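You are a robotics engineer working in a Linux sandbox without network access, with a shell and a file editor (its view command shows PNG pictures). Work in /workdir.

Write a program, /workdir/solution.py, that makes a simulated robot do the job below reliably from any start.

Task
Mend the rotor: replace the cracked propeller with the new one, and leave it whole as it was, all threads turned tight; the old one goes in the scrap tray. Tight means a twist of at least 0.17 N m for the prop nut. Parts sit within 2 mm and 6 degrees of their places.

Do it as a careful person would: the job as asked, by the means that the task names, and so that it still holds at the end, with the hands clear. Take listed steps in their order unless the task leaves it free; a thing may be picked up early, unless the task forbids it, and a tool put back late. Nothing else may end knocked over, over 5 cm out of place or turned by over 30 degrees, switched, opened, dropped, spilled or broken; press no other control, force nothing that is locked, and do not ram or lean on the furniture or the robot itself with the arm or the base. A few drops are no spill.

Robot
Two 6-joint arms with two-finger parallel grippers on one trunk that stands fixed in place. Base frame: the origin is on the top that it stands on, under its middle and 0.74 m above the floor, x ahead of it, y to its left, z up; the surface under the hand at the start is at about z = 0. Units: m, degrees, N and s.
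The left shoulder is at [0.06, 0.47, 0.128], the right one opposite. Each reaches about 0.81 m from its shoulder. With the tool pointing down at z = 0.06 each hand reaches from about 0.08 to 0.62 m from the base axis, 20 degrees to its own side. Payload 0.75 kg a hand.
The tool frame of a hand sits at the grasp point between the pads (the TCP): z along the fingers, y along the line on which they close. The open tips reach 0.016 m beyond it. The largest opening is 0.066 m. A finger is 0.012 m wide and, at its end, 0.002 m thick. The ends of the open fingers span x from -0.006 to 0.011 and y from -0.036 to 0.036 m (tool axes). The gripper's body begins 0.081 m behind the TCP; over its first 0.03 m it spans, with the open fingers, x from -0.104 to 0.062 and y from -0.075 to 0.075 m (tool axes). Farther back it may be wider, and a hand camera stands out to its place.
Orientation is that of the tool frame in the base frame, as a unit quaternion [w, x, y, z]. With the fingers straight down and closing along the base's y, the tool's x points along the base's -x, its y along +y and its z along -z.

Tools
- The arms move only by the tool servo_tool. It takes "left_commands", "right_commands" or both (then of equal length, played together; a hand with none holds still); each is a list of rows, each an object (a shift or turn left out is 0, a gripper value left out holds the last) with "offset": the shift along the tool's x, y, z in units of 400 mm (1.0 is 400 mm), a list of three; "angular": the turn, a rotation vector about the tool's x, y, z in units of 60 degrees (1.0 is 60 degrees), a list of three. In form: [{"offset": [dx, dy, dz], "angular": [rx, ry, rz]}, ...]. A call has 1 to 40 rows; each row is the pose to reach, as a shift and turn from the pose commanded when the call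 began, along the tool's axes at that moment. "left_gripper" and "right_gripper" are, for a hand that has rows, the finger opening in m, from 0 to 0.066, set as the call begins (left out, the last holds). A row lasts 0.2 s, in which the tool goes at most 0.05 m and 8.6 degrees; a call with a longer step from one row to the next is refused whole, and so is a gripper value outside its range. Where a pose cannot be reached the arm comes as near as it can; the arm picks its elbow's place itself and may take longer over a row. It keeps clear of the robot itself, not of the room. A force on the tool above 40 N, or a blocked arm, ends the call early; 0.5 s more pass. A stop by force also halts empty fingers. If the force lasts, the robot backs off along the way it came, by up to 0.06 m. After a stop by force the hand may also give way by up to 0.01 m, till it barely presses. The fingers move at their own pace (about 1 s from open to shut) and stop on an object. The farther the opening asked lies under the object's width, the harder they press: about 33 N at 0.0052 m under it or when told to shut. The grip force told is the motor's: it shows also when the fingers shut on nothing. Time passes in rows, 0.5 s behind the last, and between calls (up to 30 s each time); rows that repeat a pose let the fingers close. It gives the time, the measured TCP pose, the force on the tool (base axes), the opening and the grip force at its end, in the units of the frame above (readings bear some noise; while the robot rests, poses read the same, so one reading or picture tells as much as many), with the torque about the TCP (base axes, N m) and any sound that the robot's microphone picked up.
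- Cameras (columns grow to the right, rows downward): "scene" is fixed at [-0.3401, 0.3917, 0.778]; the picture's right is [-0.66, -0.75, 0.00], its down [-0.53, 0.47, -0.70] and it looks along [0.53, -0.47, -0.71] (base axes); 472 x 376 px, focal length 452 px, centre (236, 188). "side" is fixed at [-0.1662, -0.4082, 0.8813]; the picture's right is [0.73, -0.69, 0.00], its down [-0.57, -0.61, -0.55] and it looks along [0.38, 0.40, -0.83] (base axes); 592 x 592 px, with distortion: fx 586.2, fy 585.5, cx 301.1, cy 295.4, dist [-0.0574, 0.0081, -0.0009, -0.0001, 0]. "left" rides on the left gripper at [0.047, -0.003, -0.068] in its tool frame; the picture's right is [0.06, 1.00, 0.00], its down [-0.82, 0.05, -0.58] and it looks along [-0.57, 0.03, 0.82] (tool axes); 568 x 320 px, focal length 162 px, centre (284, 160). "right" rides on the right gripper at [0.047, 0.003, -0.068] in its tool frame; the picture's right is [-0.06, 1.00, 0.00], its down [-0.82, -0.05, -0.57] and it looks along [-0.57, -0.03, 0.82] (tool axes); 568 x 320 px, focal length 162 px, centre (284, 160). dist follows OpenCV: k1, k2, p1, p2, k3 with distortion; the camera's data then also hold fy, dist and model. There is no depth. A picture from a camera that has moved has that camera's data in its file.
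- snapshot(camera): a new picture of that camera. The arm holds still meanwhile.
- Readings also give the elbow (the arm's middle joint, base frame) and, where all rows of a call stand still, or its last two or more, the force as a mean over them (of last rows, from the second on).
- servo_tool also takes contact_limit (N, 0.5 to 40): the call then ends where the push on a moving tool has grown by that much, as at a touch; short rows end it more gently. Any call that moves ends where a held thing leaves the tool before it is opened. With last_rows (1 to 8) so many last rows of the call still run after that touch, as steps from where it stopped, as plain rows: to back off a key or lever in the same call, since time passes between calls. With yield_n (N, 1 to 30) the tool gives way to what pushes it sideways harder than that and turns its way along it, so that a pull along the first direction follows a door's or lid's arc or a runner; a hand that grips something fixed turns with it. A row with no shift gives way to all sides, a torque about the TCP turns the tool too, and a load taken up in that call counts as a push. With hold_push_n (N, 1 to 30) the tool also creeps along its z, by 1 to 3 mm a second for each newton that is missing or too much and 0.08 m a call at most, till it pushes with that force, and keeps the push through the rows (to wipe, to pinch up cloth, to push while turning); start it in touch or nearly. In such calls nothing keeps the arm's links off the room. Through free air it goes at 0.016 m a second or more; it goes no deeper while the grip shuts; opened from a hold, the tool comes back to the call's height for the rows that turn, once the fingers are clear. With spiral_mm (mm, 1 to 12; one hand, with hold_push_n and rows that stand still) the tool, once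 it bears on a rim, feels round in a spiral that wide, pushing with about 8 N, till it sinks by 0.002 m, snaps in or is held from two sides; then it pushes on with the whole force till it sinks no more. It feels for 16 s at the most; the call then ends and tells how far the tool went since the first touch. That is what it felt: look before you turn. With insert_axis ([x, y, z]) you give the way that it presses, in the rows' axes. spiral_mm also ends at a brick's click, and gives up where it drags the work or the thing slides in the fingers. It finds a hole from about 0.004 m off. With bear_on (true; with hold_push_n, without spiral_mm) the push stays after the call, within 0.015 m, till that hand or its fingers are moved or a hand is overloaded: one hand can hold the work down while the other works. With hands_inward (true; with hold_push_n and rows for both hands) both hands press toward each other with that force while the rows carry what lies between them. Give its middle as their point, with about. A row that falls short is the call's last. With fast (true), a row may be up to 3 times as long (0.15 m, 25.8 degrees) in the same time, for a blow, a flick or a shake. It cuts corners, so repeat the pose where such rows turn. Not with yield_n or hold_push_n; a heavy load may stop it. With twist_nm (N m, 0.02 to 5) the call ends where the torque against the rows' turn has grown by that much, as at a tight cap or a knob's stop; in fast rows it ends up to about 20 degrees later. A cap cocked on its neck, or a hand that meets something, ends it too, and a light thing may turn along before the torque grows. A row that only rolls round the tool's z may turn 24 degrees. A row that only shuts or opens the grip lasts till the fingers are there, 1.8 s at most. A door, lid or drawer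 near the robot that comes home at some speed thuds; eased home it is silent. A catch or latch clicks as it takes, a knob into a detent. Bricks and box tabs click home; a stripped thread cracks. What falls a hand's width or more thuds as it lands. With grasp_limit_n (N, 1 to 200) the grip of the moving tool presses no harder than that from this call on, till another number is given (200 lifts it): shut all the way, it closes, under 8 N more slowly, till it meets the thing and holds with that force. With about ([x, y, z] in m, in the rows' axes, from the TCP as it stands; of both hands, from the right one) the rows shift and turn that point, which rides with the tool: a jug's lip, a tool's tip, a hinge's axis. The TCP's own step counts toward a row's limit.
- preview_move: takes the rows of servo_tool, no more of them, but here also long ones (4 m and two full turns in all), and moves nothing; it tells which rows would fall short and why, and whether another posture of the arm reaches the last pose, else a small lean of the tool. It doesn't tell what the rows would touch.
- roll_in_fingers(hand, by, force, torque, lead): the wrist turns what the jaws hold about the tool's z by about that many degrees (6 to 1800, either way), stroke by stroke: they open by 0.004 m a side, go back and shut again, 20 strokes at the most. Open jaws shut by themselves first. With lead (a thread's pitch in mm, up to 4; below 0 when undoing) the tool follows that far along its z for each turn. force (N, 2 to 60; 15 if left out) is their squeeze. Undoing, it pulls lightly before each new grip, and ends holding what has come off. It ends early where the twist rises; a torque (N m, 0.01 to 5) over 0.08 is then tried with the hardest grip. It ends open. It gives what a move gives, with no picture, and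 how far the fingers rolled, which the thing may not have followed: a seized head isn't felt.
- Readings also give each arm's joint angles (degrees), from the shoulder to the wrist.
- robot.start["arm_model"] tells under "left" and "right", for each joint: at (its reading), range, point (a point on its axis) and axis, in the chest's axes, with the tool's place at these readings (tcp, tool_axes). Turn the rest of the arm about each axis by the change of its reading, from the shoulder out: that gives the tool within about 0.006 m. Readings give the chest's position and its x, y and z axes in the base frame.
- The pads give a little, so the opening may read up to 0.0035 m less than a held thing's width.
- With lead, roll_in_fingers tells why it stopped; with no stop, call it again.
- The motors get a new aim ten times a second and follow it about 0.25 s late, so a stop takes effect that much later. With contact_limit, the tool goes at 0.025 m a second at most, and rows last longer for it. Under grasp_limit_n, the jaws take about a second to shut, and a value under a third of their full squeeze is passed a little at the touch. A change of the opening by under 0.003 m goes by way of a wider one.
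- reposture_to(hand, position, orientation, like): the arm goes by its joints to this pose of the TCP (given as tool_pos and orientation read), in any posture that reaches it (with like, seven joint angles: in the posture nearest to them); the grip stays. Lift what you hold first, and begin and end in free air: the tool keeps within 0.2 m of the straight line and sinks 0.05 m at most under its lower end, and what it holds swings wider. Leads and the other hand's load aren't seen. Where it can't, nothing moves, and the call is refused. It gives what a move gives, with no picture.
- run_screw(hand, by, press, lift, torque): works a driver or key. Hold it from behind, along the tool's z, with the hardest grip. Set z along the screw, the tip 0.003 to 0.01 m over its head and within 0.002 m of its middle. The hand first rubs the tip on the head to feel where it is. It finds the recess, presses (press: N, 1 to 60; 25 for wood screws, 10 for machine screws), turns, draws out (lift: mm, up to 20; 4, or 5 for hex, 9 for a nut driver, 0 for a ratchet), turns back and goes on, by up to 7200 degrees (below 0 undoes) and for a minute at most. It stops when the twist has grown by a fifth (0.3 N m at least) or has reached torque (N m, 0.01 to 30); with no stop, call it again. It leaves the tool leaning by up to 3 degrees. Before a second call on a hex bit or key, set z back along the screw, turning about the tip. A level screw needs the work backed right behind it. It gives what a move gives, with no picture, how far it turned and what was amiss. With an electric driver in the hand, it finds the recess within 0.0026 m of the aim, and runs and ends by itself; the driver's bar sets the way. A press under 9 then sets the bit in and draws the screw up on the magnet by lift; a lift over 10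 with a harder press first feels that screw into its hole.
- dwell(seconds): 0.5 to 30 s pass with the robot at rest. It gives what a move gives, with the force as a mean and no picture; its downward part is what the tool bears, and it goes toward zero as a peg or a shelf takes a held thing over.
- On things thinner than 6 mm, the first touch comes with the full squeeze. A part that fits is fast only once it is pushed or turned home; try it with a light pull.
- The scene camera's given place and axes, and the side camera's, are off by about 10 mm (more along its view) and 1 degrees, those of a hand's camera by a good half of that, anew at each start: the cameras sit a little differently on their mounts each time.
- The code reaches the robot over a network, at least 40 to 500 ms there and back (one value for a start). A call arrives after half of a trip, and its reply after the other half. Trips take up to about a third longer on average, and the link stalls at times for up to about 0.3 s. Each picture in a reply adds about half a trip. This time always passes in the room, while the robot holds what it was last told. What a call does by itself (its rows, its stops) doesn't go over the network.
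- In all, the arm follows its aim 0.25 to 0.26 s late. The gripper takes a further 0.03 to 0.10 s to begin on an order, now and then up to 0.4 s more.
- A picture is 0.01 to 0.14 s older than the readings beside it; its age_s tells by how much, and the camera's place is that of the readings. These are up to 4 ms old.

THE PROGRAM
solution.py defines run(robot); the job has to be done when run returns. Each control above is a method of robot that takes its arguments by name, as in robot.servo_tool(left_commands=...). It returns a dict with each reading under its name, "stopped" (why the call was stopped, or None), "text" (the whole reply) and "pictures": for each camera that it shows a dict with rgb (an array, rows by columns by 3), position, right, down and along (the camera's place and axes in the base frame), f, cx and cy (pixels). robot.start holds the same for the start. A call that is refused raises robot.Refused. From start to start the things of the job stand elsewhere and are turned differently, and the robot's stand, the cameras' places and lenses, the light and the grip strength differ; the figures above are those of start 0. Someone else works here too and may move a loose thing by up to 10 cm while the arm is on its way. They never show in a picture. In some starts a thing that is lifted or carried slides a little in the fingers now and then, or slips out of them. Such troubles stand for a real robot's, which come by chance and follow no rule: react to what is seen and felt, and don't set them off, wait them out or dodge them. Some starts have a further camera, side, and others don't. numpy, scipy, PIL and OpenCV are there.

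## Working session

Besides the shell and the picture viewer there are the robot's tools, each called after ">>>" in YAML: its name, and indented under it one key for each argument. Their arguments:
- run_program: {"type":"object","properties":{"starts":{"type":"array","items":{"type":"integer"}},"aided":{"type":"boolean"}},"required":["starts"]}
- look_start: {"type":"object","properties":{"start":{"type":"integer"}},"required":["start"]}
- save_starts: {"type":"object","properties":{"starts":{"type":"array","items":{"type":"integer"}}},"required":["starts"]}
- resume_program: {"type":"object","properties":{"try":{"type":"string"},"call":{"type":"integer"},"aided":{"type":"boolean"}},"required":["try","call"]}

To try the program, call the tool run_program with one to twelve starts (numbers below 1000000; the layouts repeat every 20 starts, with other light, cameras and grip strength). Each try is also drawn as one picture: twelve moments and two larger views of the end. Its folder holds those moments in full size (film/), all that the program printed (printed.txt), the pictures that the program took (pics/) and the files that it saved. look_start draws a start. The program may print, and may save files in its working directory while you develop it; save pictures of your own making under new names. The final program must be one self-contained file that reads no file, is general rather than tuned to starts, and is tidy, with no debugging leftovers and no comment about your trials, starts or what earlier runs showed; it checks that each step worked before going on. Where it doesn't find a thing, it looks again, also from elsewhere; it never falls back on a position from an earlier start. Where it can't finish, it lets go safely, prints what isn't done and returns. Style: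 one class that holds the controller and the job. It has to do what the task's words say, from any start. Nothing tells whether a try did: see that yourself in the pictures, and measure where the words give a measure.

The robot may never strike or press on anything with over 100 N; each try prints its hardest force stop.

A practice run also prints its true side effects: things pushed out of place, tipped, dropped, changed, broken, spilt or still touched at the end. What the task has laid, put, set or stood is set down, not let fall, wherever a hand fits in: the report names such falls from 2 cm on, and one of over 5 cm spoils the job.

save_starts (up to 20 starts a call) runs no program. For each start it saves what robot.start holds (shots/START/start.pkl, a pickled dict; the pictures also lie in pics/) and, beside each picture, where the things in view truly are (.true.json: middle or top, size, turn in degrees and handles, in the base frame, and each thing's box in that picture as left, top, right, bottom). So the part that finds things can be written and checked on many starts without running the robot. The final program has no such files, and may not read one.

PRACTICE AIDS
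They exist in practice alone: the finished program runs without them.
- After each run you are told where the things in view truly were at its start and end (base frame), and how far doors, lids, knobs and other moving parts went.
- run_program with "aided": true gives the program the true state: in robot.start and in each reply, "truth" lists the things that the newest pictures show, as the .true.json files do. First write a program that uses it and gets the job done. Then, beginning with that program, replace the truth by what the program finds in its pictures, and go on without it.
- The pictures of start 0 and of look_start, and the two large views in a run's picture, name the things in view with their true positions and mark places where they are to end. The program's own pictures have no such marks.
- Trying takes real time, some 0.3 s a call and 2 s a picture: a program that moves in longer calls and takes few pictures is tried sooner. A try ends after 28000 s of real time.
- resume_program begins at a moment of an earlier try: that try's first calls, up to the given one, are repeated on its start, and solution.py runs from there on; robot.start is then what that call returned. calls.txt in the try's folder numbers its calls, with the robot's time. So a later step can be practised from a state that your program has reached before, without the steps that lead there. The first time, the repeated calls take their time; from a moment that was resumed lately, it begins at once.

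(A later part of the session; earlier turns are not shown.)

```bash
cd /workdir; sed -n '/remove_washer/,/scrap_prop/p' runs/023_start206/log.txt | cut -c1-210 | head -32; sed -n '91,103p' runs/023_start206/text.txt | cut -c1-190; sed -n '/fit_nut/,$p' runs/023_start208/log.txt | cut -c1-210 | head -22
```

```text
[88 151s] ===== remove_washer prop washer
[92 155s] stand left v016 [245.22   3.25 138.49   0.13  -0.08   3.55] 0.91 [0.   0.76 0.   0.   0.57 0.88 0.97 0.   0.   0.95 0.   1.   0.   1.  ]
[92 155s] inspect prop washer v016 [ -0.05  -0.04 124.61  -0.04   0.04  -0.19] 0.76 [0.76] true(250,10,130 y-90 t0)
[95 158s]   settle left 1.6/16.4/0.2 0.7/6.4/0.2 0.2/-2.0/0.1
[96 160s]   light prop washer [ 0.    0.28  2.31  1.23  0.5  -0.01] F [ 3. -6.  1.] Tz -0.01 w 32.3 j6 -0.4
[98 164s]   seized prop washer [ -0.2    0.18 -10.09   0.15   0.13  -0.18] F [ 2. -7. 10.] Tz -0.01 w 31.8 j6 -0.5
[102 167s]   settle left 3.8/-24.8/0.9 3.5/-13.9/0.5 2.1/-2.1/0.4
[102 167s] MISHAP the fingers do not close on the prop washer [ 250.3     2.4   152.   -100.46 -148.98   -0.61] true(250,10,130 y-91 t0)
[102 167s] ===== remove_washer prop washer
[104 169s]   settle left 0.8/-16.8/0.2 1.5/-9.3/0.4
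[106 170s] stand left v017 [245.7    3.   139.27  -0.27   0.39   2.98] 0.91 [0.   0.75 0.   0.   0.54 0.91 0.98 0.   0.   0.86 0.   0.93 0.   1.  ]
[106 170s] inspect prop washer v017 [  0.05  -0.06 124.07  -0.03   0.    -0.04] 0.70 [0.7] true(250,10,130 y-91 t0)
[114 177s]   settle left 1.0/27.0/0.3 0.5/15.4/0.3 0.4/5.7/0.4 1.0/1.4/0.4 1.3/-0.2/0.3 1.4/-2.2/0.4 1.0/-0.9/0.3 0.5/-0.9/0.2
[115 178s]   light prop washer [-0.45 -0.89  1.78 -0.27 -0.07  0.06] F [ 3. -4.  3.] Tz -0.03 w 32.3 j6 -0.4
[117 182s]   seized prop washer [ 0.15 -1.39 -9.92 -0.88 -0.35  0.14] F [ 0. -2. 12.] Tz -0.01 w 32.0 j6 -0.4
[121 186s]   settle left 0.2/-24.8/0.8 6.4/-15.8/0.5 3.6/-3.9/0.6
[121 186s] MISHAP the fingers do not close on the prop washer [243.    -1.   150.5  100.86 148.68  -0.28] true(250,10,130 y-91 t0)
[121 186s] ===== remove_washer prop washer
[123 187s]   settle left 1.2/-23.3/0.5 1.1/-13.0/0.2
[125 188s] stand left v018 [245.36   3.   138.85   0.15   0.01   2.84] 0.91 [0.   0.81 0.   0.   0.6  0.92 0.98 0.   0.   0.91 0.   1.   0.   0.93]
[125 188s] inspect prop washer v018 [ -0.04  -0.11 124.13  -0.05   0.07   0.08] 0.79 [0.79] true(250,10,130 y-91 t0)
[129 192s]   settle left 1.8/19.8/0.4 1.4/10.5/0.5 0.3/3.0/0.2 0.3/0.7/0.2
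[130 194s]   light prop washer [-0.08 -0.13  3.72  0.47  0.01  0.07] F [ 0. -1.  6.] Tz -0.03 w 30.6 j6 -0.5
[132 197s]   seized prop washer [ 0.02 -0.23  2.92 -0.14 -0.27  0.06] F [ 3. -6. 14.] Tz 0.04 w 30.0 j6 -0.4
[138 202s]   settle left 0.0/-41.7/0.7 0.8/-35.9/0.3 0.8/-26.5/0.1 1.5/-18.9/0.5 0.3/-11.3/0.2 0.8/-2.7/0.1
[138 202s] lifted prop washer [   0.8    -0.05  163.32   -0.02   -0.46 -161.21] F [-3.  7. -4.] Tz 0.01 w 29.9 j6 -0.5 true(251,10,169 y-91 t1)
[139 202s] grip prop washer v019 [-0.1   0.37 -0.18  2.51  0.01 -0.03] 0.80 [0.73 0.83] depth 5.9 true(251,10,169 y-91 t1)
[139 202s]   approach prop washer 8 0.25 [125.56  -6.73  17.81   2.3   -0.08   0.   -87.07]
[141 204s] grip prop washer v020 [ 0.04  0.25 -0.37  1.29  0.03 -0.11] 0.94 [0.81 1.  ] depth 5.5 true(134,3,153 y-109 t4)
[143 207s] grip prop washer v021 [-0.01 -0.13  0.21 -1.03 -0.07 -0.03] 0.92 [0.74 1.  ] depth 5.7 true(133,5,50 y-110 t2)
[143 207s]   approach prop washer 8 0.27 [125.59  -6.7   17.95   2.56  -0.1    0.   -86.92]
[145 209s]   settle left 0.8/20.4/0.7 0.8/8.3/0.4 0.4/1.8/0.3
91 servo_tool {'left_gripper': 0.066} 155.1 [243.    1.6 159.9] F [  5. -12.   2.] T [ 0.12  0.1  -0.04] w 66.0 []
92 snapshot {'camera': 'left'} None ['taken']
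93 servo_tool {'left_gripper': 0.044} 156.7 [244.8  -0.1 160. ] F [ 0. -3.  0.] T [-0.04 -0.06  0.05] w 43.8 []
94 servo_tool {} 157.4 [245.8  -0.1 150. ] F [ 2. -8.  3.] T [0.12 0.02 0.04] w 43.8 []
95 servo_tool {} 158.2 [246.3   0.6 141.6] F [ 4. -8.  2.] T [ 0.18  0.02 -0.02] w 43.8 []
96 servo_tool {'grasp_limit_n': 3, 'left_gripper': 0.0} 159.8 [246.3   0.7 141.4] F [ 3. -6.  1.] T [ 0.11  0.07 -0.01] w 32.3 []
97 servo_tool {'hold_push_n': 8, 'insert_axis': [0.041284220654980934, 0.011252991324330375, 0.9990840721937094]} 162.4 [246.3   0.6 129. ] F [ 2. -8. 11.] T [0.19 0.18 0.01] w 32.7 []
98 servo_tool {'grasp_limit_n': 200, 'left_gripper': 0.0} 163.7 [246.1   0.6 129. ] F [ 2. -7. 10.] T [ 0.3   0.26 -0.01] w 31.8 []
99 servo_tool {'left_gripper': 0.047} 164.7 [252.3   2.9 129.1] F [ 5. -3.  6.] T [ 0.11  0.14 -0.01] w 46.1 []
100 servo_tool {} 165.5 [248.9   1.2 129.3] F [ 2. -2. -3.] T [-0.06 -0.1   0.02] w 47.0 []
101 servo_tool {} 166.3 [248.8   3.2 140.2] F [-1.  1. -4.] T [-0.13 -0.01  0.01] w 47.0 []
102 servo_tool {} 167.0 [250.3   2.4 152. ] F [-1.  2. -3.] T [-0.12  0.    0.01] w 47.0 []
103 servo_tool {} 168.0 [250.5   3.2 165.2] F [ 2. -7.  1.] T [0.16 0.1  0.05] w 47.0 []
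[244 442s] ===== fit_nut prop nut
[246 444s] stand left v051 [251.43   9.73 139.93   0.2    0.21  -2.03] 0.87 [0.   0.69 0.   0.   0.12 0.81 0.99 0.   0.   0.89 0.   1.   0.   1.  ]
[249 449s] spot prop nut v052 [132.66 -51.9  -17.02  -4.03  -1.62  -2.06] 1.00 true(129,-47,10 y118 t0)
[249 449s]   approach prop nut 8 0.24 [132.66 -51.9   -1.02  -0.     0.     0.   -90.  ]
[251 452s] part prop nut v053 [ 121.14  -52.11  -30.91    0.      0.   -180.  ] 0.00 [0. 0.] true(63,-50,10 y133 t0)
[251 452s] MISHAP the prop nut has moved [129.3  -50.3   88.   127.05 126.89  -0.79] true(63,-50,10 y133 t0)
[251 452s] ===== fit_nut prop nut
[254 456s]   settle left 0.4/-32.8/1.2 1.6/-24.6/0.4 1.0/-14.7/0.3
[258 462s] stand left v054 [251.48   9.51 140.08   0.02  -0.01  -2.09] 0.89 [0.   0.79 0.   0.   0.29 0.82 0.99 0.   0.   0.9  0.   1.   0.   1.  ]
[262 467s] spot prop nut v055 [ 60.71 -50.53  -9.6    0.32  -0.78   0.96] 0.85 true(62,-50,10 y133 t0)
[262 467s]   approach prop nut 1 11.79 [ 61.69 -51.1    6.3    5.     8.66  -0.   -30.  ]
   [264] TEXT left hand out of reach, approached as far as the arm can: row 7 (row 7: the arm is stretched; short by 0.005 m and 3.0 degrees)
[266 474s] part prop nut v056 [  63.34  -50.49   -6.85    0.01    0.01 -120.03] 0.89 [1.   0.85] true(62,-50,10 y133 t0)
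[266 474s]   approach prop nut 8 17.24 [ 64.97 -50.93   8.93   3.91  14.48  -0.   -15.03]
[268 477s] part prop nut v057 [  62.49  -50.24   -3.26    0.02    0.03 -104.98] 1.00 [1. 1.] true(62,-50,10 y133 t0)
[276 488s]   settle left 22.7/33.0/10.4 14.5/16.9/2.9 5.1/3.9/1.1 1.8/-1.0/0.3 1.7/-0.9/0.1 1.4/-0.4/0.2 1.5/-0.5/0.2 0.8/1.9/0.2
[278 493s]   seized prop nut [-0.52 -3.11  3.58 -1.87  0.11  0.3 ] F [-0.  8.  6.] Tz 0.01 w 27.6 j6 65.3
[282 498s]   settle left 1.0/-19.6/1.4 0.7/-12.8/0.7 1.0/-7.2/0.3 0.7/-4.9/0.3
[283 498s] grip prop nut v058 [ -0.53   0.12  -4.89 -25.76   0.31  -0.06] 0.62 [0.14 0.82] depth 12.9 true(61,-52,25 y131 t2)
[285 501s] grip prop nut v059 [-0.09  0.09 -0.11  0.2  -0.14  0.05] 0.60 [0.11 0.82] depth 12.8 true(61,-57,170 y131 t0)
[287 506s] grip prop nut v060 [ 0.04  0.06  0.23  0.5   0.49 -0.01] 0.64 [0.19 0.83] depth 12.9 true(245,15,161 y82 t24)
[290 511s]   settle left 2.9/-8.8/0.3 1.4/-5.3/0.5 0.9/-2.4/0.4 0.6/0.6/0.2
```

```bash
cd /workdir; ls; ls dev; wc -l dev/*.py; cat dev/head.py
```

```text
__pycache__
dev
pics
runs
shots
solution.py
start0
a1.py
a2.py
a3.py
a4.py
a5.py
a6.py
a7.py
a8.py
b1.py
b2.py
b3.py
base.py
dbg.py
depths.py
e1.py
e2.py
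e3.py
e4.py
edit.py
fingers.py
head.py
head_old.py
inject.py
job.py
job_v1.py
job_v2.py
job_v3.py
kin.py
lib.py
main.py
mk.sh
mont.py
mounts.pkl
ov.pkl
plan.py
poses.pkl
prop.pkl
resume.py
standfit.py
tools.py
vis.py
x1.py
    12 dev/a1.py
    17 dev/a2.py
    13 dev/a3.py
     7 dev/a4.py
    12 dev/a5.py
    26 dev/a6.py
     8 dev/a7.py
    32 dev/a8.py
     9 dev/b1.py
    18 dev/b2.py
    23 dev/b3.py
    45 dev/base.py
    40 dev/dbg.py
    11 dev/depths.py
    41 dev/e1.py
    15 dev/e2.py
    58 dev/e3.py
    14 dev/e4.py
    10 dev/edit.py
    67 dev/fingers.py
   258 dev/head.py
   224 dev/head_old.py
    18 dev/inject.py
   813 dev/job.py
   575 dev/job_v1.py
   738 dev/job_v2.py
   768 dev/job_v3.py
    24 dev/kin.py
   140 dev/lib.py
     8 dev/main.py
    16 dev/mont.py
     1 dev/plan.py
     8 dev/resume.py
    69 dev/standfit.py
    48 dev/tools.py
   105 dev/vis.py
    11 dev/x1.py
  4302 total
"""Mend the rotor: change the cracked propeller on the thrust stand.

Lengths are in mm and angles in degrees; poses are 4x4 matrices. The arms' readings are some
millimetres and degrees off, so each hand measures with its own camera where things lie in the
frame of its own readings, and moves in that frame.
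"""
from contextlib import suppress
from functools import partial
from itertools import product
from types import SimpleNamespace

import cv2
import numpy as np
from scipy.spatial.transform import Rotation

HANDS = ('left', 'right')
SIDE = {'left': 1, 'right': -1}
OPEN = 66.0
TIP = 16.0
WRIST = 200.0
REACH = 588.0
CRUISE = 210.0

# Directions in log-RGB along which a body stands out from what surrounds it.
DARK = (-1 / 3, -1 / 3, -1 / 3)
LIGHT = (1 / 3, 1 / 3, 1 / 3)
BLUE = (-1.0, 0.0, 1.0)
WARM = (1.5, 0.5, -2.0)
WOOD = (1.5, 0.7, -1.4)
RED = (1.0, -1.0, 0.0)
ANY = (0.0, 0.0, 0.0)


def pose(x=0.0, y=0.0, z=0.0, rx=0.0, ry=0.0, rz=0.0):
    """A shift and a rotation vector as a matrix."""
    out = np.eye(4)
    out[:3, :3] = Rotation.from_rotvec([rx, ry, rz], degrees=True).as_matrix()
    out[:3, 3] = x, y, z
    return out


def vector(matrix):
    """The inverse of pose()."""
    return np.r_[matrix[:3, 3], Rotation.from_matrix(matrix[:3, :3]).as_rotvec(degrees=True)]


def inverse(matrix):
    return np.linalg.inv(matrix)


def transform(matrix, points):
    return np.asarray(points) @ matrix[:3, :3].T + matrix[:3, 3]


def wrap(angle, period=360.0):
    return (angle + period / 2) % period - period / 2


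def heading(direction):
    return np.degrees(np.arctan2(direction[1], direction[0]))


def turned(place, rotation):
    """A pose turned about its own origin by a rotation vector in the base frame."""
    out = pose(0, 0, 0, *rotation) @ place
    out[:3, 3] = place[:3, 3]
    return out


def tilt(direction):
    """The rotation vector that leans the vertical over into a direction."""
    axis = np.cross((0, 0, 1), direction)
    return axis * np.degrees(np.arccos(np.clip(direction[2], -1, 1))) / max(np.linalg.norm(axis), 1e-9)


def down(x, y, z, yaw):
    """A tool pose with the fingers straight down and the camera on the side opposite to yaw."""
    return pose(x, y, z, rz=yaw) @ pose(ry=180)


def cylinder(radius, *heights):
    angles = np.linspace(0, 2 * np.pi, 40, endpoint=False)
    return np.array([[radius * np.cos(a), radius * np.sin(a), z] for z in heights for a in angles])


def box(xs, ys, zs):
    return np.array([[x, y, z] for x in xs for y in ys for z in zs], float)


def body(corners, cue=None, margin=3, weight=1.0):
    """A convex body. Its outline is matched if it has a cue; it hides what lies behind it if it has a margin."""
    return SimpleNamespace(corners=corners, cue=cue, margin=margin, weight=weight)


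def project(view, points):
    return points[..., :2] / np.maximum(points[..., 2:], 1.0) * view.focal + view.centre


def sample(image, pixels):
    flat = pixels.astype(np.float32).reshape(-1, pixels.shape[-2], 2)
    parts = [cv2.remap(image, flat[i:i + 30000], None, cv2.INTER_LINEAR, borderMode=cv2.BORDER_REPLICATE)
             for i in range(0, len(flat), 30000)]
    return np.concatenate(parts).reshape(pixels.shape[:-1] + image.shape[2:])


def log_colours(view, mask, blur):
    """The picture's log colours; not a number where it is masked or ends."""
    levels = np.log(cv2.GaussianBlur(view.image, (0, 0), blur) + 12)
    levels[mask > 0] = levels[[0, -1]] = levels[:, [0, -1]] = np.nan
    return levels


def outline(view, place, bodies, mask, gap=1.5):
    """Visible points on the silhouettes of bodies, listed front to back, and the mask of what they hide."""
    mask = mask.copy()
    height, width = mask.shape
    to_camera = inverse(view.camera) @ place
    found = [(np.zeros((0, 3)), np.zeros((0, 2)), np.zeros((0, 3)), np.zeros(0), np.zeros(0))]
    for index, item in enumerate(bodies):
        seen = transform(to_camera, item.corners)
        ahead = seen[:, 2] > 5
        if ahead.sum() < 3:
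            continue
        pixels = project(view, seen[ahead])
        hull = cv2.convexHull(pixels.astype(np.float32), returnPoints=False)[:, 0]
        if item.cue and ahead.all():
            step = pixels[np.roll(hull, -1)] - pixels[hull]
            length = np.linalg.norm(step, axis=1)
            run = np.r_[0, np.cumsum(length)]
            at = np.linspace(0, run[-1], int(np.clip(run[-1] / gap, 12, 600)), endpoint=False) + 1e-3
            side = np.searchsorted(run, at) - 1
            a, b = hull[side], np.roll(hull, -1)[side]
            t = (at - run[side]) / length[side]
            u, v = np.rint(pixels[a] + t[:, None] * step[side]).astype(int).T
            t = (t * seen[a, 2] / (t * seen[a, 2] + (1 - t) * seen[b, 2]))[:, None]
            keep = (u > 3) & (u < width - 4) & (v > 3) & (v < height - 4)
            keep[keep] = mask[v[keep], u[keep]] == 0
            count = keep.sum()
            found.append(((item.corners[a] * (1 - t) + item.corners[b] * t)[keep],
                          (step[side][:, ::-1] * (1, -1) / length[side, None])[keep],
                          np.tile(item.cue, (count, 1)), np.full(count, item.weight), np.full(count, index)))
        if item.margin:
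            polygon = np.rint(np.clip(pixels[hull], -3000, 3000)).astype(np.int32)
            cv2.fillConvexPoly(mask, polygon, 1)
            cv2.polylines(mask, [polygon], True, 1, item.margin)
    points, normals, cues, weights, owners = map(np.concatenate, zip(*found))
    return SimpleNamespace(points=points, normals=normals, cues=cues, weights=weights, owners=owners, mask=mask)


def contrast(difference, cues):
    """How well a difference of log colours across an edge agrees with its cue."""
    return np.where(cues.any(-1), (difference * cues).sum(-1), 0.6 * np.linalg.norm(difference, axis=-1))


def find_edges(view, pixels, edge, reach):
    """The offset along each normal to the likeliest edge with the right contrast, and how clear it is."""
    steps = np.arange(-reach - 2, reach + 2.01, 0.5)
    profile = sample(view.image, pixels[:, None] + steps[None, :, None] * edge.normals[:, None])
    slope = np.linalg.norm(profile[:, 2:] - profile[:, :-2], axis=2)[:, 2:-2]
    level = np.log(profile + 12)
    across = level[:, :-8] + level[:, 1:-7] - level[:, 8:] - level[:, 7:-1]
    agreement = np.clip(2 * contrast(across, edge.cues[:, None]), 0, 1)
    middle, steps = slope[:, 1:-1], steps[4:-4]
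    peak = (middle >= slope[:, :-2]) & (middle >= slope[:, 2:])
    merit = np.sqrt(middle) * agreement * peak * np.exp(-0.5 * (steps / reach) ** 2)
    row, best = np.arange(len(pixels)), merit.argmax(1)
    a, b, c = slope[row, best], slope[row, best + 1], slope[row, best + 2]
    offset = steps[best] + 0.25 * (a - c) / np.minimum(a - 2 * b + c, -1e-3)
    return offset, (merit[row, best] > 0) * agreement[row, best] * np.clip(b / 15, 0, 1)


def search(view, place, bodies, mask, spans, pivot=np.eye(4), blur=2.5, count=1):
    """The best poses of a grid about place, 25 mm apart at least; spans gives (range, step) by axis."""
    edge = outline(view, place, bodies, view.clear, gap=1.5 * blur)
    if len(edge.points) < 8:
        return [place]
    axes = [np.arange(-spans[k][0], spans[k][0] + 1e-6, spans[k][1]) if k in spans else [0.0]
            for k in ('x', 'y', 'z', 'rx', 'ry', 'rz')]
    grid = np.stack(np.meshgrid(*axes), -1).reshape(-1, 6)
    levels = log_colours(view, mask, blur / 2)
    to_camera = inverse(view.camera) @ place @ pivot
    points = transform(inverse(pivot), edge.points)
    merit = []
    for part in np.array_split(grid, len(grid) // 4000 + 1):
        turn = Rotation.from_rotvec(part[:, 3:], degrees=True).as_matrix()
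        pixels = project(view, transform(to_camera, points @ turn.transpose(0, 2, 1) + part[:, None, :3]))
        across = sample(levels, pixels - blur * edge.normals) - sample(levels, pixels + blur * edge.normals)
        merit.append(np.clip(np.nan_to_num(contrast(across, edge.cues)), 0, 0.6) @ edge.weights)
    merit, best = np.concatenate(merit), []
    for _ in range(count):
        best.append(grid[merit.argmax()])
        merit[np.linalg.norm(grid[:, :3] - best[-1][:3], axis=1) < 25] = -1
    return [place @ pivot @ pose(*b) @ inverse(pivot) for b in best]


def fit(view, place, bodies, mask, sigma, pivot=np.eye(4), prior=None, reaches=(5, 3.5, 2.5, 2, 2)):
    """Refine a pose on the picture's edges. sigma tells how far it may lie from the prior, about the pivot."""
    origin = (place if prior is None else prior) @ pivot
    current = place @ pivot
    stiffness = np.diag(np.asarray(sigma, float) ** -2)
    for reach in reaches:
        edge = outline(view, current @ inverse(pivot), bodies, mask)
        if len(edge.points) < 8:
            return SimpleNamespace(place=place, score=0.0, shares=np.zeros(len(bodies)))
        points = transform(inverse(pivot), edge.points)
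        target = project(view, transform(inverse(view.camera) @ current, points))
        offset, clarity = find_edges(view, target, edge, reach)
        target += offset[:, None] * edge.normals
        for narrowing in 0.6 ** np.arange(4):
            to_camera = inverse(view.camera) @ current
            seen = transform(to_camera, points)
            error = ((target - project(view, seen)) * edge.normals).sum(1)
            weight = clarity * edge.weights / (1 + (error / max(0.35, 0.45 * reach * narrowing)) ** 2) ** 2 / 0.36
            shift = np.c_[edge.normals, -(edge.normals * seen[:, :2]).sum(1) / seen[:, 2]] * view.focal / seen[:, 2:]
            shift = shift @ to_camera[:3, :3]
            jacobian = np.c_[shift, np.radians(np.cross(points, shift))]
            pull = jacobian.T @ (weight * error) - stiffness @ vector(inverse(origin) @ current)
            current = current @ pose(*np.linalg.solve(jacobian.T @ (jacobian * weight[:, None]) + stiffness, pull))
    matched = clarity * (np.abs(error) < 0.9)
    shares = [matched[edge.owners == k].sum() / max(8, (edge.owners == k).sum()) for k in range(len(bodies))]
    return SimpleNamespace(place=current @ inverse(pivot), score=matched.mean(), shares=np.array(shares))


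def moved(bodies, place, matched=True):
    return [body(transform(place, b.corners), b.cue if matched else None, b.margin, b.weight) for b in bodies]


def fingers(corners, opening, cue=None, margin=7):
    return [body((corners + (0, opening / 2, 0)) * (1, side, 1), cue, margin) for side in (-1, 1)]


def propeller(cue):
    """Bore, pin holes, blade roots, hub and blades; the blades lie along y."""
    sections = ((19, 8.0, 2.4), (62, 13.7, 3.4), (104, 11.0, 1.7), (128, 7.4, 0.4), (141, 2.4, 0.0))
    blade = np.array([[s * width, radius, 6.5 - s * rise] for radius, width, rise in sections for s in (1, -1)])
    return ([body(cylinder(4.17, 13), DARK, 0, 2)]
            + [body(cylinder(1.76, 13) + (s * 10.85, 0, 0), DARK, 0, 2) for s in (-1, 1)]
            + [body(box((-8, 8), (s * 12, s * 19), (2, 11)), margin=1) for s in (-1, 1)]
            + [body(cylinder(16.5, 0, 13), cue)] + [body(blade * (s, s, 1), cue, 5) for s in (-1, 1)])


# One finger, in the tool frame, with y counted outward from its pad.
FINGER_TIP = np.array([[12.53, 10.78, -4], [9.11, 0.03, 16.04], [-1.22, 0.01, 16.01], [-17.85, 4.65, -30]])
FINGER = np.r_[FINGER_TIP, [[9.1, 2.5, 16], [18, 22, -30], [18, 4, -30], [-18, 22, -30], [24, 40, -55],
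                            [-31, 4, -55], [24, 4, -55]]]

# Each part has its frame at the middle of its underside; the stand has its own on the table, under the shaft.
NUT = [body(cylinder(4.33, 19), DARK, 0), body(cylinder(14.5, 3.2, 19), WARM)]
WASHER = [body(cylinder(4.7, 9), ANY, 0), body(cylinder(15.5, 0, 9), BLUE)]
TRAY = [body(np.r_[box((-165, 165), (-47, 47), (0, 28)), box((-157, 157), (-55, 55), (0, 28))], RED)]
TRAY_RIM = np.r_[box(range(-164, 165, 8), (-54, 54), (14, 28)), box((-164, 164), range(-48, 49, 8), (14, 28))]
BLADES = box((-14, 0, 14), range(-140, 141, 10), (112, 125))
BLADE_TIPS = box((0,), (-140, 140), (6.5,))
SHAFT_TOP, THREAD_PITCH, THREAD_TURNS = 148.0, 1.25, 6.1
STAND = [body(cylinder(4, 112, SHAFT_TOP)), body(cylinder(17.3, 107, 112)), body(box((-7, 7), (-32, -20), (80, 104))),
         body(cylinder(23.96, 107.3), BLUE), body(box((15, 62), (-16, 16), (30, 85)), margin=4),
         body(cylinder(28.0, 73.1, 74.7), LIGHT, weight=0.5), body(box((-62, -28), (-35, 35), (8, 22)), margin=2),
         body(box((-60, 60), (-60, 60), (0, 8)), DARK)]
```

```bash
cd /workdir; sed -n 1,420p dev/job.py
```

```text
HOVER = SHAFT_TOP + 18
STROKE = 320.0
THREAD_TOP = 134 + THREAD_PITCH * THREAD_TURNS
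SURE = 0.55
ATTEMPTS = 5

# Cross sections of the half open hand: z, least x, greatest x and half width, in the tool frame.
HAND = np.array([[-200, -104, 62, 75], [-81, -104, 62, 75], [-68, -35, 55, 70], [-55, -31, 24, 65],
                 [-30, -18, 18, 47], [-4, -8, 13, 36], [16, -2, 10, 28]], float)

# Where the left hand goes to look over the table (x, y, yaw); the right hand mirrors it.
LOOKOUTS = ((230, 330, -90), (180, 200, -40), (280, 130, -140), (250, 400, -10), (260, 300, -175), (230, 330, 70))


def part(name, bodies, width, height, seat, offset, state):
    """A loose part. seat is the height of its underside on the stand, offset its place across the fingertips."""
    return SimpleNamespace(name=name, bodies=bodies, width=width, height=height, seat=seat, offset=offset,
                           bladed=len(bodies) > 2, state=state, place=None, grip=None, spot=None)


class RotorRepair:
    def __init__(self, robot):
        self.robot = robot
        self.state = dict(robot.start)
        self.shoulder = {h: 1000 * (np.array(self.state['chest position']) + self.state['arm_model'][h]['point'][1])
                         for h in HANDS}
        self.level = {h: np.zeros(3) for h in HANDS}
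        self.command = {h: self.reading(h) for h in HANDS}
        self.mount = {h: inverse(self.reading(h)) @ self.camera_pose(self.state['pictures'][h]) for h in HANDS}
        self.nut = part('prop nut', NUT, 29, 19, 134, 0.0, 'on')
        self.washer = part('prop washer', WASHER, 31, 9, 125, 3.0, 'on')
        self.old = part('cracked propeller', propeller(WARM), 33, 13, 112, 3.0, 'on')
        self.new = part('new propeller', propeller(WOOD), 33, 13, 112, 3.0, 'loose')
        self.parts = self.nut, self.washer, self.old, self.new
        self.stand = {}
        self.tray = self.obstacles = self.fitter = self.busy = None

    # ------------------------------------------------------------------ readings

    def reading(self, hand):
        w, x, y, z = self.state[hand + '_orientation']
        return pose(*1000 * np.array(self.state[hand + '_tool_pos']),
                    *Rotation.from_quat([x, y, z, w]).as_rotvec(degrees=True))

    def azimuth(self, hand, place):
        """The yaw at which the wrist is in the middle of its range."""
        return heading(place[:2, 3] - self.shoulder[hand][:2])

    def levelled(self, hand, place, sign=1):
        """A pose as read, corrected for the hand's unread tilt; with sign -1, the way back."""
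        return turned(place, sign * pose(rz=self.azimuth(hand, place))[:3, :3] @ self.level[hand])

    def tool(self, hand):
        return self.levelled(hand, self.reading(hand))

    def aim(self, hand):
        return self.levelled(hand, self.command[hand])

    def opening(self, hand):
        return 1000 * self.state[hand + '_opening']

    def reaches(self, hand, place):
        wrist = transform(self.levelled(hand, place, -1), (0, 0, -WRIST))
        return np.linalg.norm(wrist - self.shoulder[hand]) < REACH

    def nearer(self, place):
        return min(HANDS, key=lambda h: np.linalg.norm(place[:2, 3] - self.shoulder[h][:2]))

    # ------------------------------------------------------------------ motion

    def send(self, hand, steps, opening=None, **options):
        """Play steps (shift and rotation vector from the present command); tell whether they ran to their end."""
        options[hand + '_commands'] = [{'offset': (s[:3] / 400).tolist(), 'angular': (s[3:] / 60).tolist()}
                                       for s in steps]
        if opening is not None:
            options[hand + '_gripper'] = float(np.clip(opening, 0, OPEN)) / 1000
        self.state.update(self.robot.servo_tool(**options))
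        if self.state['stopped'] or 'hold_push_n' in options:
            self.command[hand] = self.reading(hand)
        else:
            self.command[hand] = self.command[hand] @ pose(*steps[-1])
        for item in self.parts:
            if item.state == 'held' and not self.holds(hand, item):
                raise RuntimeError(f'the {item.name} has slipped out of the fingers')
        return not self.state['stopped']

    def split(self, hand, place):
        """Position, lean and yaw of a tool pose, with the yaw inside the wrist's range."""
        lean, middle = tilt(-place[:3, 2]), self.azimuth(hand, place)
        return np.r_[place[:3, 3], lean, middle + wrap(heading(-turned(place, -lean)[:3, 0]) - middle)]

    def move(self, hand, target, opening=None, step=30.0):
        """Aim at a pose along a straight line, bent only where it would graze the trunk."""
        first, last = self.split(hand, self.aim(hand)), self.split(hand, target)
        change, middle = last - first, (first + last) / 2
        if np.hypot(*middle[:2]) < min(160, np.hypot(*first[:2]), np.hypot(*last[:2])) - 15:
            middle[:2] *= 185 / np.hypot(*middle[:2])
            for end in (pose(*middle[:6]) @ down(0, 0, 0, middle[6]), target):
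                self.move(hand, end, opening, step)
            return
        turn = np.linalg.norm(change[3:6]) + abs(change[6])
        count = int(np.ceil(max(np.linalg.norm(change[:3]) / step, turn / 8, 1e-6)))
        path = [self.levelled(hand, pose(*p[:6]) @ down(0, 0, 0, p[6]), -1)
                for p in np.linspace(first, last, count + 1)[1:]]
        for i in range(0, count, 20):
            back = inverse(self.command[hand])
            if not self.send(hand, [vector(back @ p) for p in path[i:i + 20]], opening):
                raise RuntimeError(self.state['stopped'])

    def travel(self, hand, target, opening=None, step=30.0):
        """Rise, cross above everything on the table, and come down to a pose."""
        start = self.aim(hand)
        change = self.split(hand, target) - self.split(hand, start)
        if np.linalg.norm(change[:2]) > 60 or np.linalg.norm(change[3:]) > 25:
            for end in (start, target):
                if end[2, 3] < CRUISE - 15:
                    self.move(hand, pose(z=CRUISE - end[2, 3]) @ end, opening, step)
        self.move(hand, target, opening, step)

    def miss(self, hand, target):
        """How far the tool is from a pose: shift and rotation vector in the base frame."""
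        now = self.tool(hand)
        return np.r_[now[:3, 3] - target[:3, 3], vector(now @ inverse(target))[3:]]

    def eased(self, hand, target, limit=1.2):
        """The target, pitched a little about its TCP so that the shoulder, which sticks most, can stay put."""
        wrist, goal = (transform(p, (0, 0, -WRIST)) for p in (self.tool(hand), target))
        forearm = wrist - 1000 * np.array(self.state[hand + '_elbow'])
        axis = pose(rz=self.azimuth(hand, target))[:3, 1]
        lever = forearm @ np.cross(axis, goal - target[:3, 3])
        pitch = np.degrees(forearm @ (wrist - goal) * lever / (lever ** 2 + 1e8))
        return turned(target, axis * np.clip(pitch, -limit, limit))

    def settle(self, hand, target, across, along, stride=12.0):
        """Correct the aim until the soft arm really reads the pose; give up where something is in the way."""
        gain, before = 0.7, np.inf
        self.trace = []  # DEV
        for _ in range(18):
            miss = self.miss(hand, self.eased(hand, target))
            self.trace.append('%.1f/%.1f/%.1f' % (np.hypot(*miss[:2]), miss[2], np.linalg.norm(miss[3:])))  # DEV
            if np.hypot(*miss[:2]) < across and abs(miss[2]) < along and np.linalg.norm(miss[3:]) < 0.7 + across / 2:
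                self.note('  settle', hand, *self.trace)
                return True
            if np.linalg.norm(self.state[hand + '_wrist_force']) > 24 or abs(self.miss(hand, self.aim(hand))[2]) > 45:
                break
            stuck = abs(miss[2]) > along and abs(miss[2] - before) < 0.5
            gain, before = min(1.5 * gain, 2.0) if stuck else 0.7, miss[2]
            shift = np.clip(-miss[:3] * (0.7, 0.7, gain), -stride, stride)
            self.move(hand, pose(*shift) @ turned(self.aim(hand), -0.7 * miss[3:]))
        self.note('  UNSETTLED', hand, *self.trace, *self.ft(hand))
        return False

    def rise(self, hand, height, across, along, stride=9.0):
        """Go straight up from rest; first take up the shoulder's friction, which would drag the hand inward."""
        target = pose(z=height) @ self.tool(hand)
        hinge = pose(*self.shoulder[hand], rz=self.azimuth(hand, target))
        self.move(hand, hinge @ pose(ry=-1.8) @ inverse(hinge) @ self.aim(hand))
        self.settle(hand, target, across, along, stride)

    def press(self, hand, force, seconds, turns=(0.0,), **options):
        """Creep straight down until the tool pushes with a force, swinging through turns about the vertical."""
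        axis = self.command[hand][:3, :3].T @ (0, 0, -1)
        angles = np.interp(np.linspace(0, 1, int(5 * seconds)), np.linspace(0, 1, len(turns)), turns)
        steps = [np.r_[0, 0, 0, angle * axis] for angle in angles]
        self.send(hand, steps, hold_push_n=force, insert_axis=axis.tolist(), **options)

    def grip(self, hand, opening, **options):
        return self.send(hand, [np.zeros(6)], opening, **options)

    def roll(self, hand, angle, advance=0.0, rate=20.0, **options):
        """Turn about the tool's axis while advancing along it."""
        count = int(np.ceil(abs(angle) / rate + 1e-6))
        return self.send(hand, np.linspace(0, 1, count + 1)[1:, None] * (0, 0, advance, 0, 0, angle), **options)

    def vantage(self, hand, place, distance, turn=0.0):
        """A pose that points the fingers at a place from a distance, leaning as far as the reach demands."""
        yaw = self.azimuth(hand, place)
        poses = [pose(*place[:3, 3], rz=yaw) @ pose(ry=-lean) @ down(0, 0, distance, turn) for lean in range(0, 46, 3)]
        return next((p for p in poses if self.reaches(hand, p)), poses[-1])

    def clear(self, hand, tool, margin=8.0):
        """Whether the hand has room at a pose."""
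        blades = [BLADES] * ('on' in (self.old.state, self.new.state))
        points = np.r_[transform(self.stand[hand], np.concatenate([self.obstacles] + blades)),
                       transform(self.tray, TRAY_RIM)]
        x, y, z = transform(inverse(tool), points).T
        low, high, half = (np.interp(z, HAND[:, 0], HAND[:, k]) for k in (1, 2, 3))
        corners = np.concatenate([box(s[1:3], (-s[3], s[3]), s[:1]) for s in HAND[:-2]])
        return (np.max([low - x, x - high, abs(y) - half, z - TIP], 0).min() > margin
                and transform(inverse(self.stand[hand]) @ tool, corners)[:, 2].min() > 4)

    def use(self, hand):
        """Give one hand, or none, the middle of the table; the other draws back."""
        if self.busy not in (None, hand):
            self.travel(self.busy, down(250, SIDE[self.busy] * 400, 290, -SIDE[self.busy] * 45), OPEN)
            self.note('rest', self.busy, self.miss(self.busy, self.aim(self.busy)))
        self.busy = hand

    # ------------------------------------------------------------------ seeing

    @staticmethod
    def camera_pose(picture):
        axes = np.c_[picture['right'], picture['down'], picture['along']]
        return pose(*1000 * np.array(picture['position']), *Rotation.from_matrix(axes).as_rotvec(degrees=True))

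    def look(self, hand, held=None):
        """A new picture from a hand, with its camera's pose and a mask of its fingers and what they hold."""
        picture = self.robot.snapshot(camera=hand)['pictures'][hand]
        view = SimpleNamespace(image=picture['rgb'].astype(np.float32), focal=picture['f'], hand=hand,
                               centre=np.array([picture['cx'], picture['cy']]) - 0.5, tool=self.tool(hand))
        view.camera = view.tool @ self.mount[hand]
        view.clear = np.zeros(view.image.shape[:2], np.uint8)
        hiding = fingers(FINGER, self.opening(hand)) + (moved(held.bodies, held.grip, False) if held else [])
        view.mask = outline(view, view.tool, hiding, view.clear).mask
        return view

    def calibrate(self, hand):
        """Find where the camera really sits on the hand from the outline of the fingers."""
        nominal, found = self.mount[hand], []
        for (x, y, yaw), opening in product(LOOKOUTS[:3], (OPEN, 40.0, 54.0, 28.0)):
            self.move(hand, down(x, SIDE[hand] * y, 300, SIDE[hand] * yaw))
            self.grip(hand, opening)
            view = self.look(hand)
            shape = fingers(FINGER_TIP, opening, DARK, 0)
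            start = search(view, view.tool, shape, view.clear, dict(x=(14, 1), y=(14, 1), z=(27, 1.5)), nominal, 2)[0]
            result = fit(view, start, shape, view.clear, (4, 4, 8, 0.4, 0.4, 0.4), nominal, view.tool)
            shift = vector(inverse(result.place @ nominal) @ view.camera)
            self.note('cal', hand, shift, result.score)
            if result.score < 0.45:
                continue
            for other in found:
                if np.linalg.norm(shift[:3] - other[:3]) < 1.5:
                    self.mount[hand] = nominal @ pose(*(shift + other) / 2)
                    return
            found.append(shift)
        raise RuntimeError(f'the {hand} camera does not show its fingers clearly')

    def overlook(self, hands):
        """Pictures from one lookout after another, each with the place on the table that it shows best."""
        for x, y, yaw in LOOKOUTS:
            for hand in hands:
                self.use(hand)
                place = pose(x, SIDE[hand] * y, rz=SIDE[hand] * yaw)
                self.travel(hand, place @ down(0, 0, 300, 0), OPEN)
                yield self.look(hand), pose(*transform(place, (150, 0, 0)))

    def discover(self, name, hands, spot):
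        """Look over the table until spot(view, near, span) is sure of a thing."""
        for view, near in self.overlook(hands):
            result = spot(view, near, 290)
            self.note('discover', name, view.name, vector(result.place), result.score)
            if result.score > SURE:
                return pose(*result.place[:2, 3], rz=heading(result.place[:3, 0]))
        raise RuntimeError(f'the {name} is nowhere to be seen')

    def stand_model(self):
        """The stand with what is on it now, front to back."""
        bodies = moved(NUT, pose(z=self.nut.seat)) if self.nut.state == 'on' else []
        top = max([p.seat + p.height for p in (self.washer, self.old, self.new) if p.state == 'on'] + [self.new.seat])
        bodies.append(body(cylinder(4, top, SHAFT_TOP)))
        if self.washer.state == 'on':
            bodies += moved(WASHER[1:], pose(z=self.washer.seat), self.nut.state != 'on')
        for item in (self.old, self.new):
            if item.state == 'on':
                bodies += moved(item.bodies[3:], pose(z=item.seat))
        return bodies + STAND[1:]

    def spot_stand(self, view, near, span):
        bodies, pivot, results = self.stand_model(), pose(z=140), []
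        round_parts = (moved(NUT[1:], pose(z=self.nut.seat)) if self.nut.state == 'on' else []) + STAND[1:4]
        for place in search(view, near, round_parts, view.mask, dict(x=(span, 3), y=(span, 3)), blur=2, count=4):
            for yaw in (0, 90):
                start = search(view, place @ pose(rz=yaw), bodies, view.mask, dict(rx=(6, 2), ry=(6, 2), rz=(12, 4)),
                               pivot, 3)[0]
                results.append(fit(view, start, bodies, view.mask, (20, 20, 10, 4, 4, 10), pivot))
        return max(results, key=lambda r: r.score)

    @staticmethod
    def spot_tray(view, near, span):
        spans = dict(x=(span, 8), y=(span, 8), rz=(12, 6))
        starts = [search(view, near @ pose(rz=yaw), TRAY, view.mask, spans, blur=5)[0] for yaw in range(0, 180, 30)]
        return max((fit(view, s, TRAY, view.mask, (30, 30, 6, 3, 3, 10), reaches=(8, 6, 4, 3, 2)) for s in starts),
                   key=lambda r: r.score)

    def spot_part(self, item, view, near, span):
        pivot, results = pose(z=item.height), []
        twins = [body(cylinder(40, 0, 30) + other.place[:3, 3]) for other in (self.old, self.new)
                 if item.bladed and other is not item and other.state == 'loose']
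        mask = outline(view, np.eye(4), twins, view.mask).mask
        round_parts = [item.bodies[0], item.bodies[5 if item.bladed else 1]]
        for place in search(view, near, round_parts, mask, dict(x=(span, 2), y=(span, 2)), blur=1.5, count=6):
            for yaw in range(0, 180, 30) if item.bladed else [0]:
                spans = dict(x=(2, 2), y=(2, 2), rz=(15, 2)) if item.bladed else dict(x=(4, 1), y=(4, 1), z=(12, 4))
                start = search(view, place @ pose(rz=yaw), item.bodies, mask, spans, pivot, 2)[0]
                results.append(fit(view, start, item.bodies, mask, (10, 10, 8, 4, 4, 10), pivot, reaches=(3, 2)))
        return max(results, key=lambda r: r.score)

    def measure_stand(self, hand, height=178.0, turn=0.0):
        """Measure the stand from above and, as it stands upright, the hand's unread tilt."""
        self.use(hand)
        bodies, pivot = self.stand_model(), pose(z=140)
        for higher, swing in ((0, 0), (25, 35), (60, -35)):
            self.travel(hand, self.vantage(hand, self.stand[hand] @ pivot, height + higher - 140, turn + swing), OPEN)
            view = self.look(hand)
            start = search(view, self.stand[hand], bodies, view.mask, dict(x=(8, 1), y=(8, 1), z=(8, 2)), pivot, 2)[0]
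            result = fit(view, start, bodies, view.mask, (8, 8, 8, 2, 2, 3), pivot)
            if result.score < 0.7:
                result = max(result, self.spot_stand(view, self.stand[hand], 75), key=lambda r: r.score)
            self.note('stand', hand, view.name, vector(result.place @ pivot), result.score, result.shares)
            if result.score > SURE and (result.shares > SURE).sum() > 2:
                break
        else:
            raise RuntimeError('the stand is not where it was seen')
        lean = tilt(result.place[:3, 2])
        self.level[hand] = self.level[hand] - pose(rz=-self.azimuth(hand, view.tool))[:3, :3] @ lean
        upright = turned(view.tool, -lean) @ inverse(view.tool)
        self.stand[hand], view.camera = upright @ result.place, upright @ view.camera
        return view

    def inspect(self, hand, item):
        """Look whether a part is on the shaft, and note its place there; return its height, if so."""
        bodies, pivot = item.bodies[1:], pose(z=item.height)
        span = (SHAFT_TOP - item.seat) / 2
        spans = dict(z=(span + 1, 0.5), rz=(90, 2)) if item.bladed else dict(z=(span + 1, 0.5))
        for height, turn in ((178, 0), (190, 30)):
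            view = self.measure_stand(hand, height, turn)
            mask = outline(view, self.stand[hand], [body(cylinder(4, SHAFT_TOP - 8, SHAFT_TOP))], view.mask).mask
            start = search(view, self.stand[hand] @ pose(z=item.seat + span), bodies, mask, spans, pivot, 1.5)[0]
            result = fit(view, start, bodies, mask, (0.2, 0.2, 3, 0.5, 0.5, 3), pivot)
            found = vector(inverse(self.stand[hand]) @ result.place)
            self.note('inspect', item.name, view.name, found, result.score, result.shares, self.true(item))
            if result.score > SURE:
                item.state, item.place = 'on', self.stand[hand] @ pose(z=found[2], rz=found[5])
                return found[2]
        item.state = 'loose'
        return None

    def seated(self, hand, item):
        height = self.inspect(hand, item)
        return height is not None and height < item.seat + 1.7

    def measure_tray(self, view):
        """Note the place of the tray, and in it that of the old propeller; tell whether the picture shows it."""
        result = self.spot_tray(view, pose(*self.tray[:2, 3]), 130)
        self.note('tray', view.name, vector(result.place), result.score)
        if result.score > SURE:
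            self.tray = pose(*result.place[:3, 3], rz=heading(result.place[:3, 0]))
        self.old.spot = inverse(self.stand[view.hand]) @ self.tray @ pose(z=4, rz=90)
        return result.score > SURE

    def in_tray(self, hand):
        """Look whether the old propeller lies inside the tray."""
        for _ in range(2):
            self.use(hand)
            turn = wrap(heading(self.tray[:3, 1]) - self.azimuth(hand, self.tray), 180)
            self.travel(hand, self.vantage(hand, self.tray, 200, turn), OPEN)
            view = self.look(hand)
            if self.measure_tray(view):
                result = self.spot_part(self.old, view, self.tray @ pose(z=4), 30)
                tips = transform(inverse(self.tray) @ result.place, BLADE_TIPS)
                self.note('in tray', view.name, vector(result.place), result.score, tips.ravel(), self.true(self.old))
                return result.score > SURE and (abs(tips) < (162, 52, 28)).all()
            self.tray = self.discover('scrap tray', HANDS, self.spot_tray)
        return False

    def measure_part(self, hand, item, span):
        """Refine the place of a loose part near the fingers."""
        view, pivot = self.look(hand), pose(z=item.height)
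        spans = dict(x=(span, 1), y=(span, 1), z=(span, 2))
        start = search(view, item.place, item.bodies[:6], view.mask, spans, pivot, 1.5)[0]
        if item.bladed:
            start = search(view, start, item.bodies, view.mask, dict(rx=(6, 2), ry=(24, 4), rz=(6, 1)), pivot, 1.5)[0]
        sigma = (10, 10, 10, 3, 8, 5) if item.bladed else (10, 10, 10, 0.5, 0.5, 1)
        result = fit(view, start, item.bodies, view.mask, sigma, pivot)
        self.note('part', item.name, view.name, vector(result.place), result.score, result.shares, self.true(item))
        if result.score < 0.5:
            raise RuntimeError(f'the {item.name} has moved')
        item.place = result.place

    def measure_grip(self, hand, item):
        """See how a part sits in the fingers."""
        view, pivot = self.look(hand), pose(z=item.height / 2)
        expected = view.tool @ item.grip
        result = fit(view, expected, item.bodies, view.mask, (1, 3, 3, 4, 2, 2), pivot)
        if result.score < 0.8:
            start = search(view, expected, item.bodies, view.mask, dict(y=(9, 1), z=(11, 1), rx=(40, 2)), pivot, 1.5)[0]
            slid = fit(view, start, item.bodies, view.mask, (1, 5, 5, 8, 2, 2), pivot)
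            result = slid if slid.score > result.score + 0.05 else result
        self.note('grip', item.name, view.name, vector(inverse(expected) @ result.place), result.score, result.shares, 'depth %.1f' % (item.height - transform(inverse(result.place) @ view.tool, (4, 0, TIP))[2]), self.true(item))
        if result.score > 0.35:
            item.grip = inverse(view.tool) @ result.place

    def map_table(self, views):
        """Note what the hands must keep clear of, and choose bare table near the stand for the nut and the washer."""
        xs, ys = np.mgrid[-240:301:6, -420:421:6]
        ground, distance = np.stack([xs, ys, 0 * xs], -1), np.hypot(xs, ys)
        colours = np.array([sample(log_colours(v, v.mask, 0.8),
                                   project(v, transform(inverse(v.camera) @ self.stand[v.hand], ground))) for v in views])
        colours -= np.nanmedian(colours[:, distance < 200], 1)[:, None, None]
        oddness = np.linalg.norm(colours - 0.75 * colours.mean(3, keepdims=True), axis=3)
        clutter = np.nan_to_num(oddness, nan=1).min(0)
        leaflet = ground[(np.fmin.reduce(colours @ BLUE) > 0.08) & (np.fmin.reduce(colours @ DARK) < 0.15) & (xs > 110)]

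        hand, to_stand = self.fitter, inverse(self.stand[self.fitter])
        self.obstacles = np.concatenate(
            [cylinder(28, *range(10, 115, 13)), cylinder(15, 125, 140, 153), box((45, 62), (-16, 0, 16), (30, 55, 85)),
             transform(to_stand, np.r_[cylinder(50, 10, 30, 50), cylinder(30, *range(70, 400, 25))])]
            + [leaflet[::2] + (0.6 * z, 0, z) for z in range(20, 261, 30)])

        clutter = cv2.dilate(clutter, cv2.getStructuringElement(cv2.MORPH_ELLIPSE, (15, 15)))
        cost = distance + 4000 * np.maximum(clutter - 0.05, 0)
        waiting = [self.washer, self.nut]
        for index in np.argsort(cost, axis=None):
            spot = pose(*ground.reshape(-1, 3)[index])
            if self.washer.spot is not None and np.linalg.norm(spot[:2, 3] - self.washer.spot[:2, 3]) < 58:
                continue
            tool = self.stand[hand] @ spot @ down(0, 0, TIP, -90 * SIDE[hand])
            if self.reaches(hand, pose(z=HOVER) @ tool) and all(self.clear(hand, pose(x=d) @ tool) for d in (-8, 8)):
                waiting.pop(0).spot = spot
                self.note('spot', spot[:2, 3], clutter.flat[index], len(leaflet))
```

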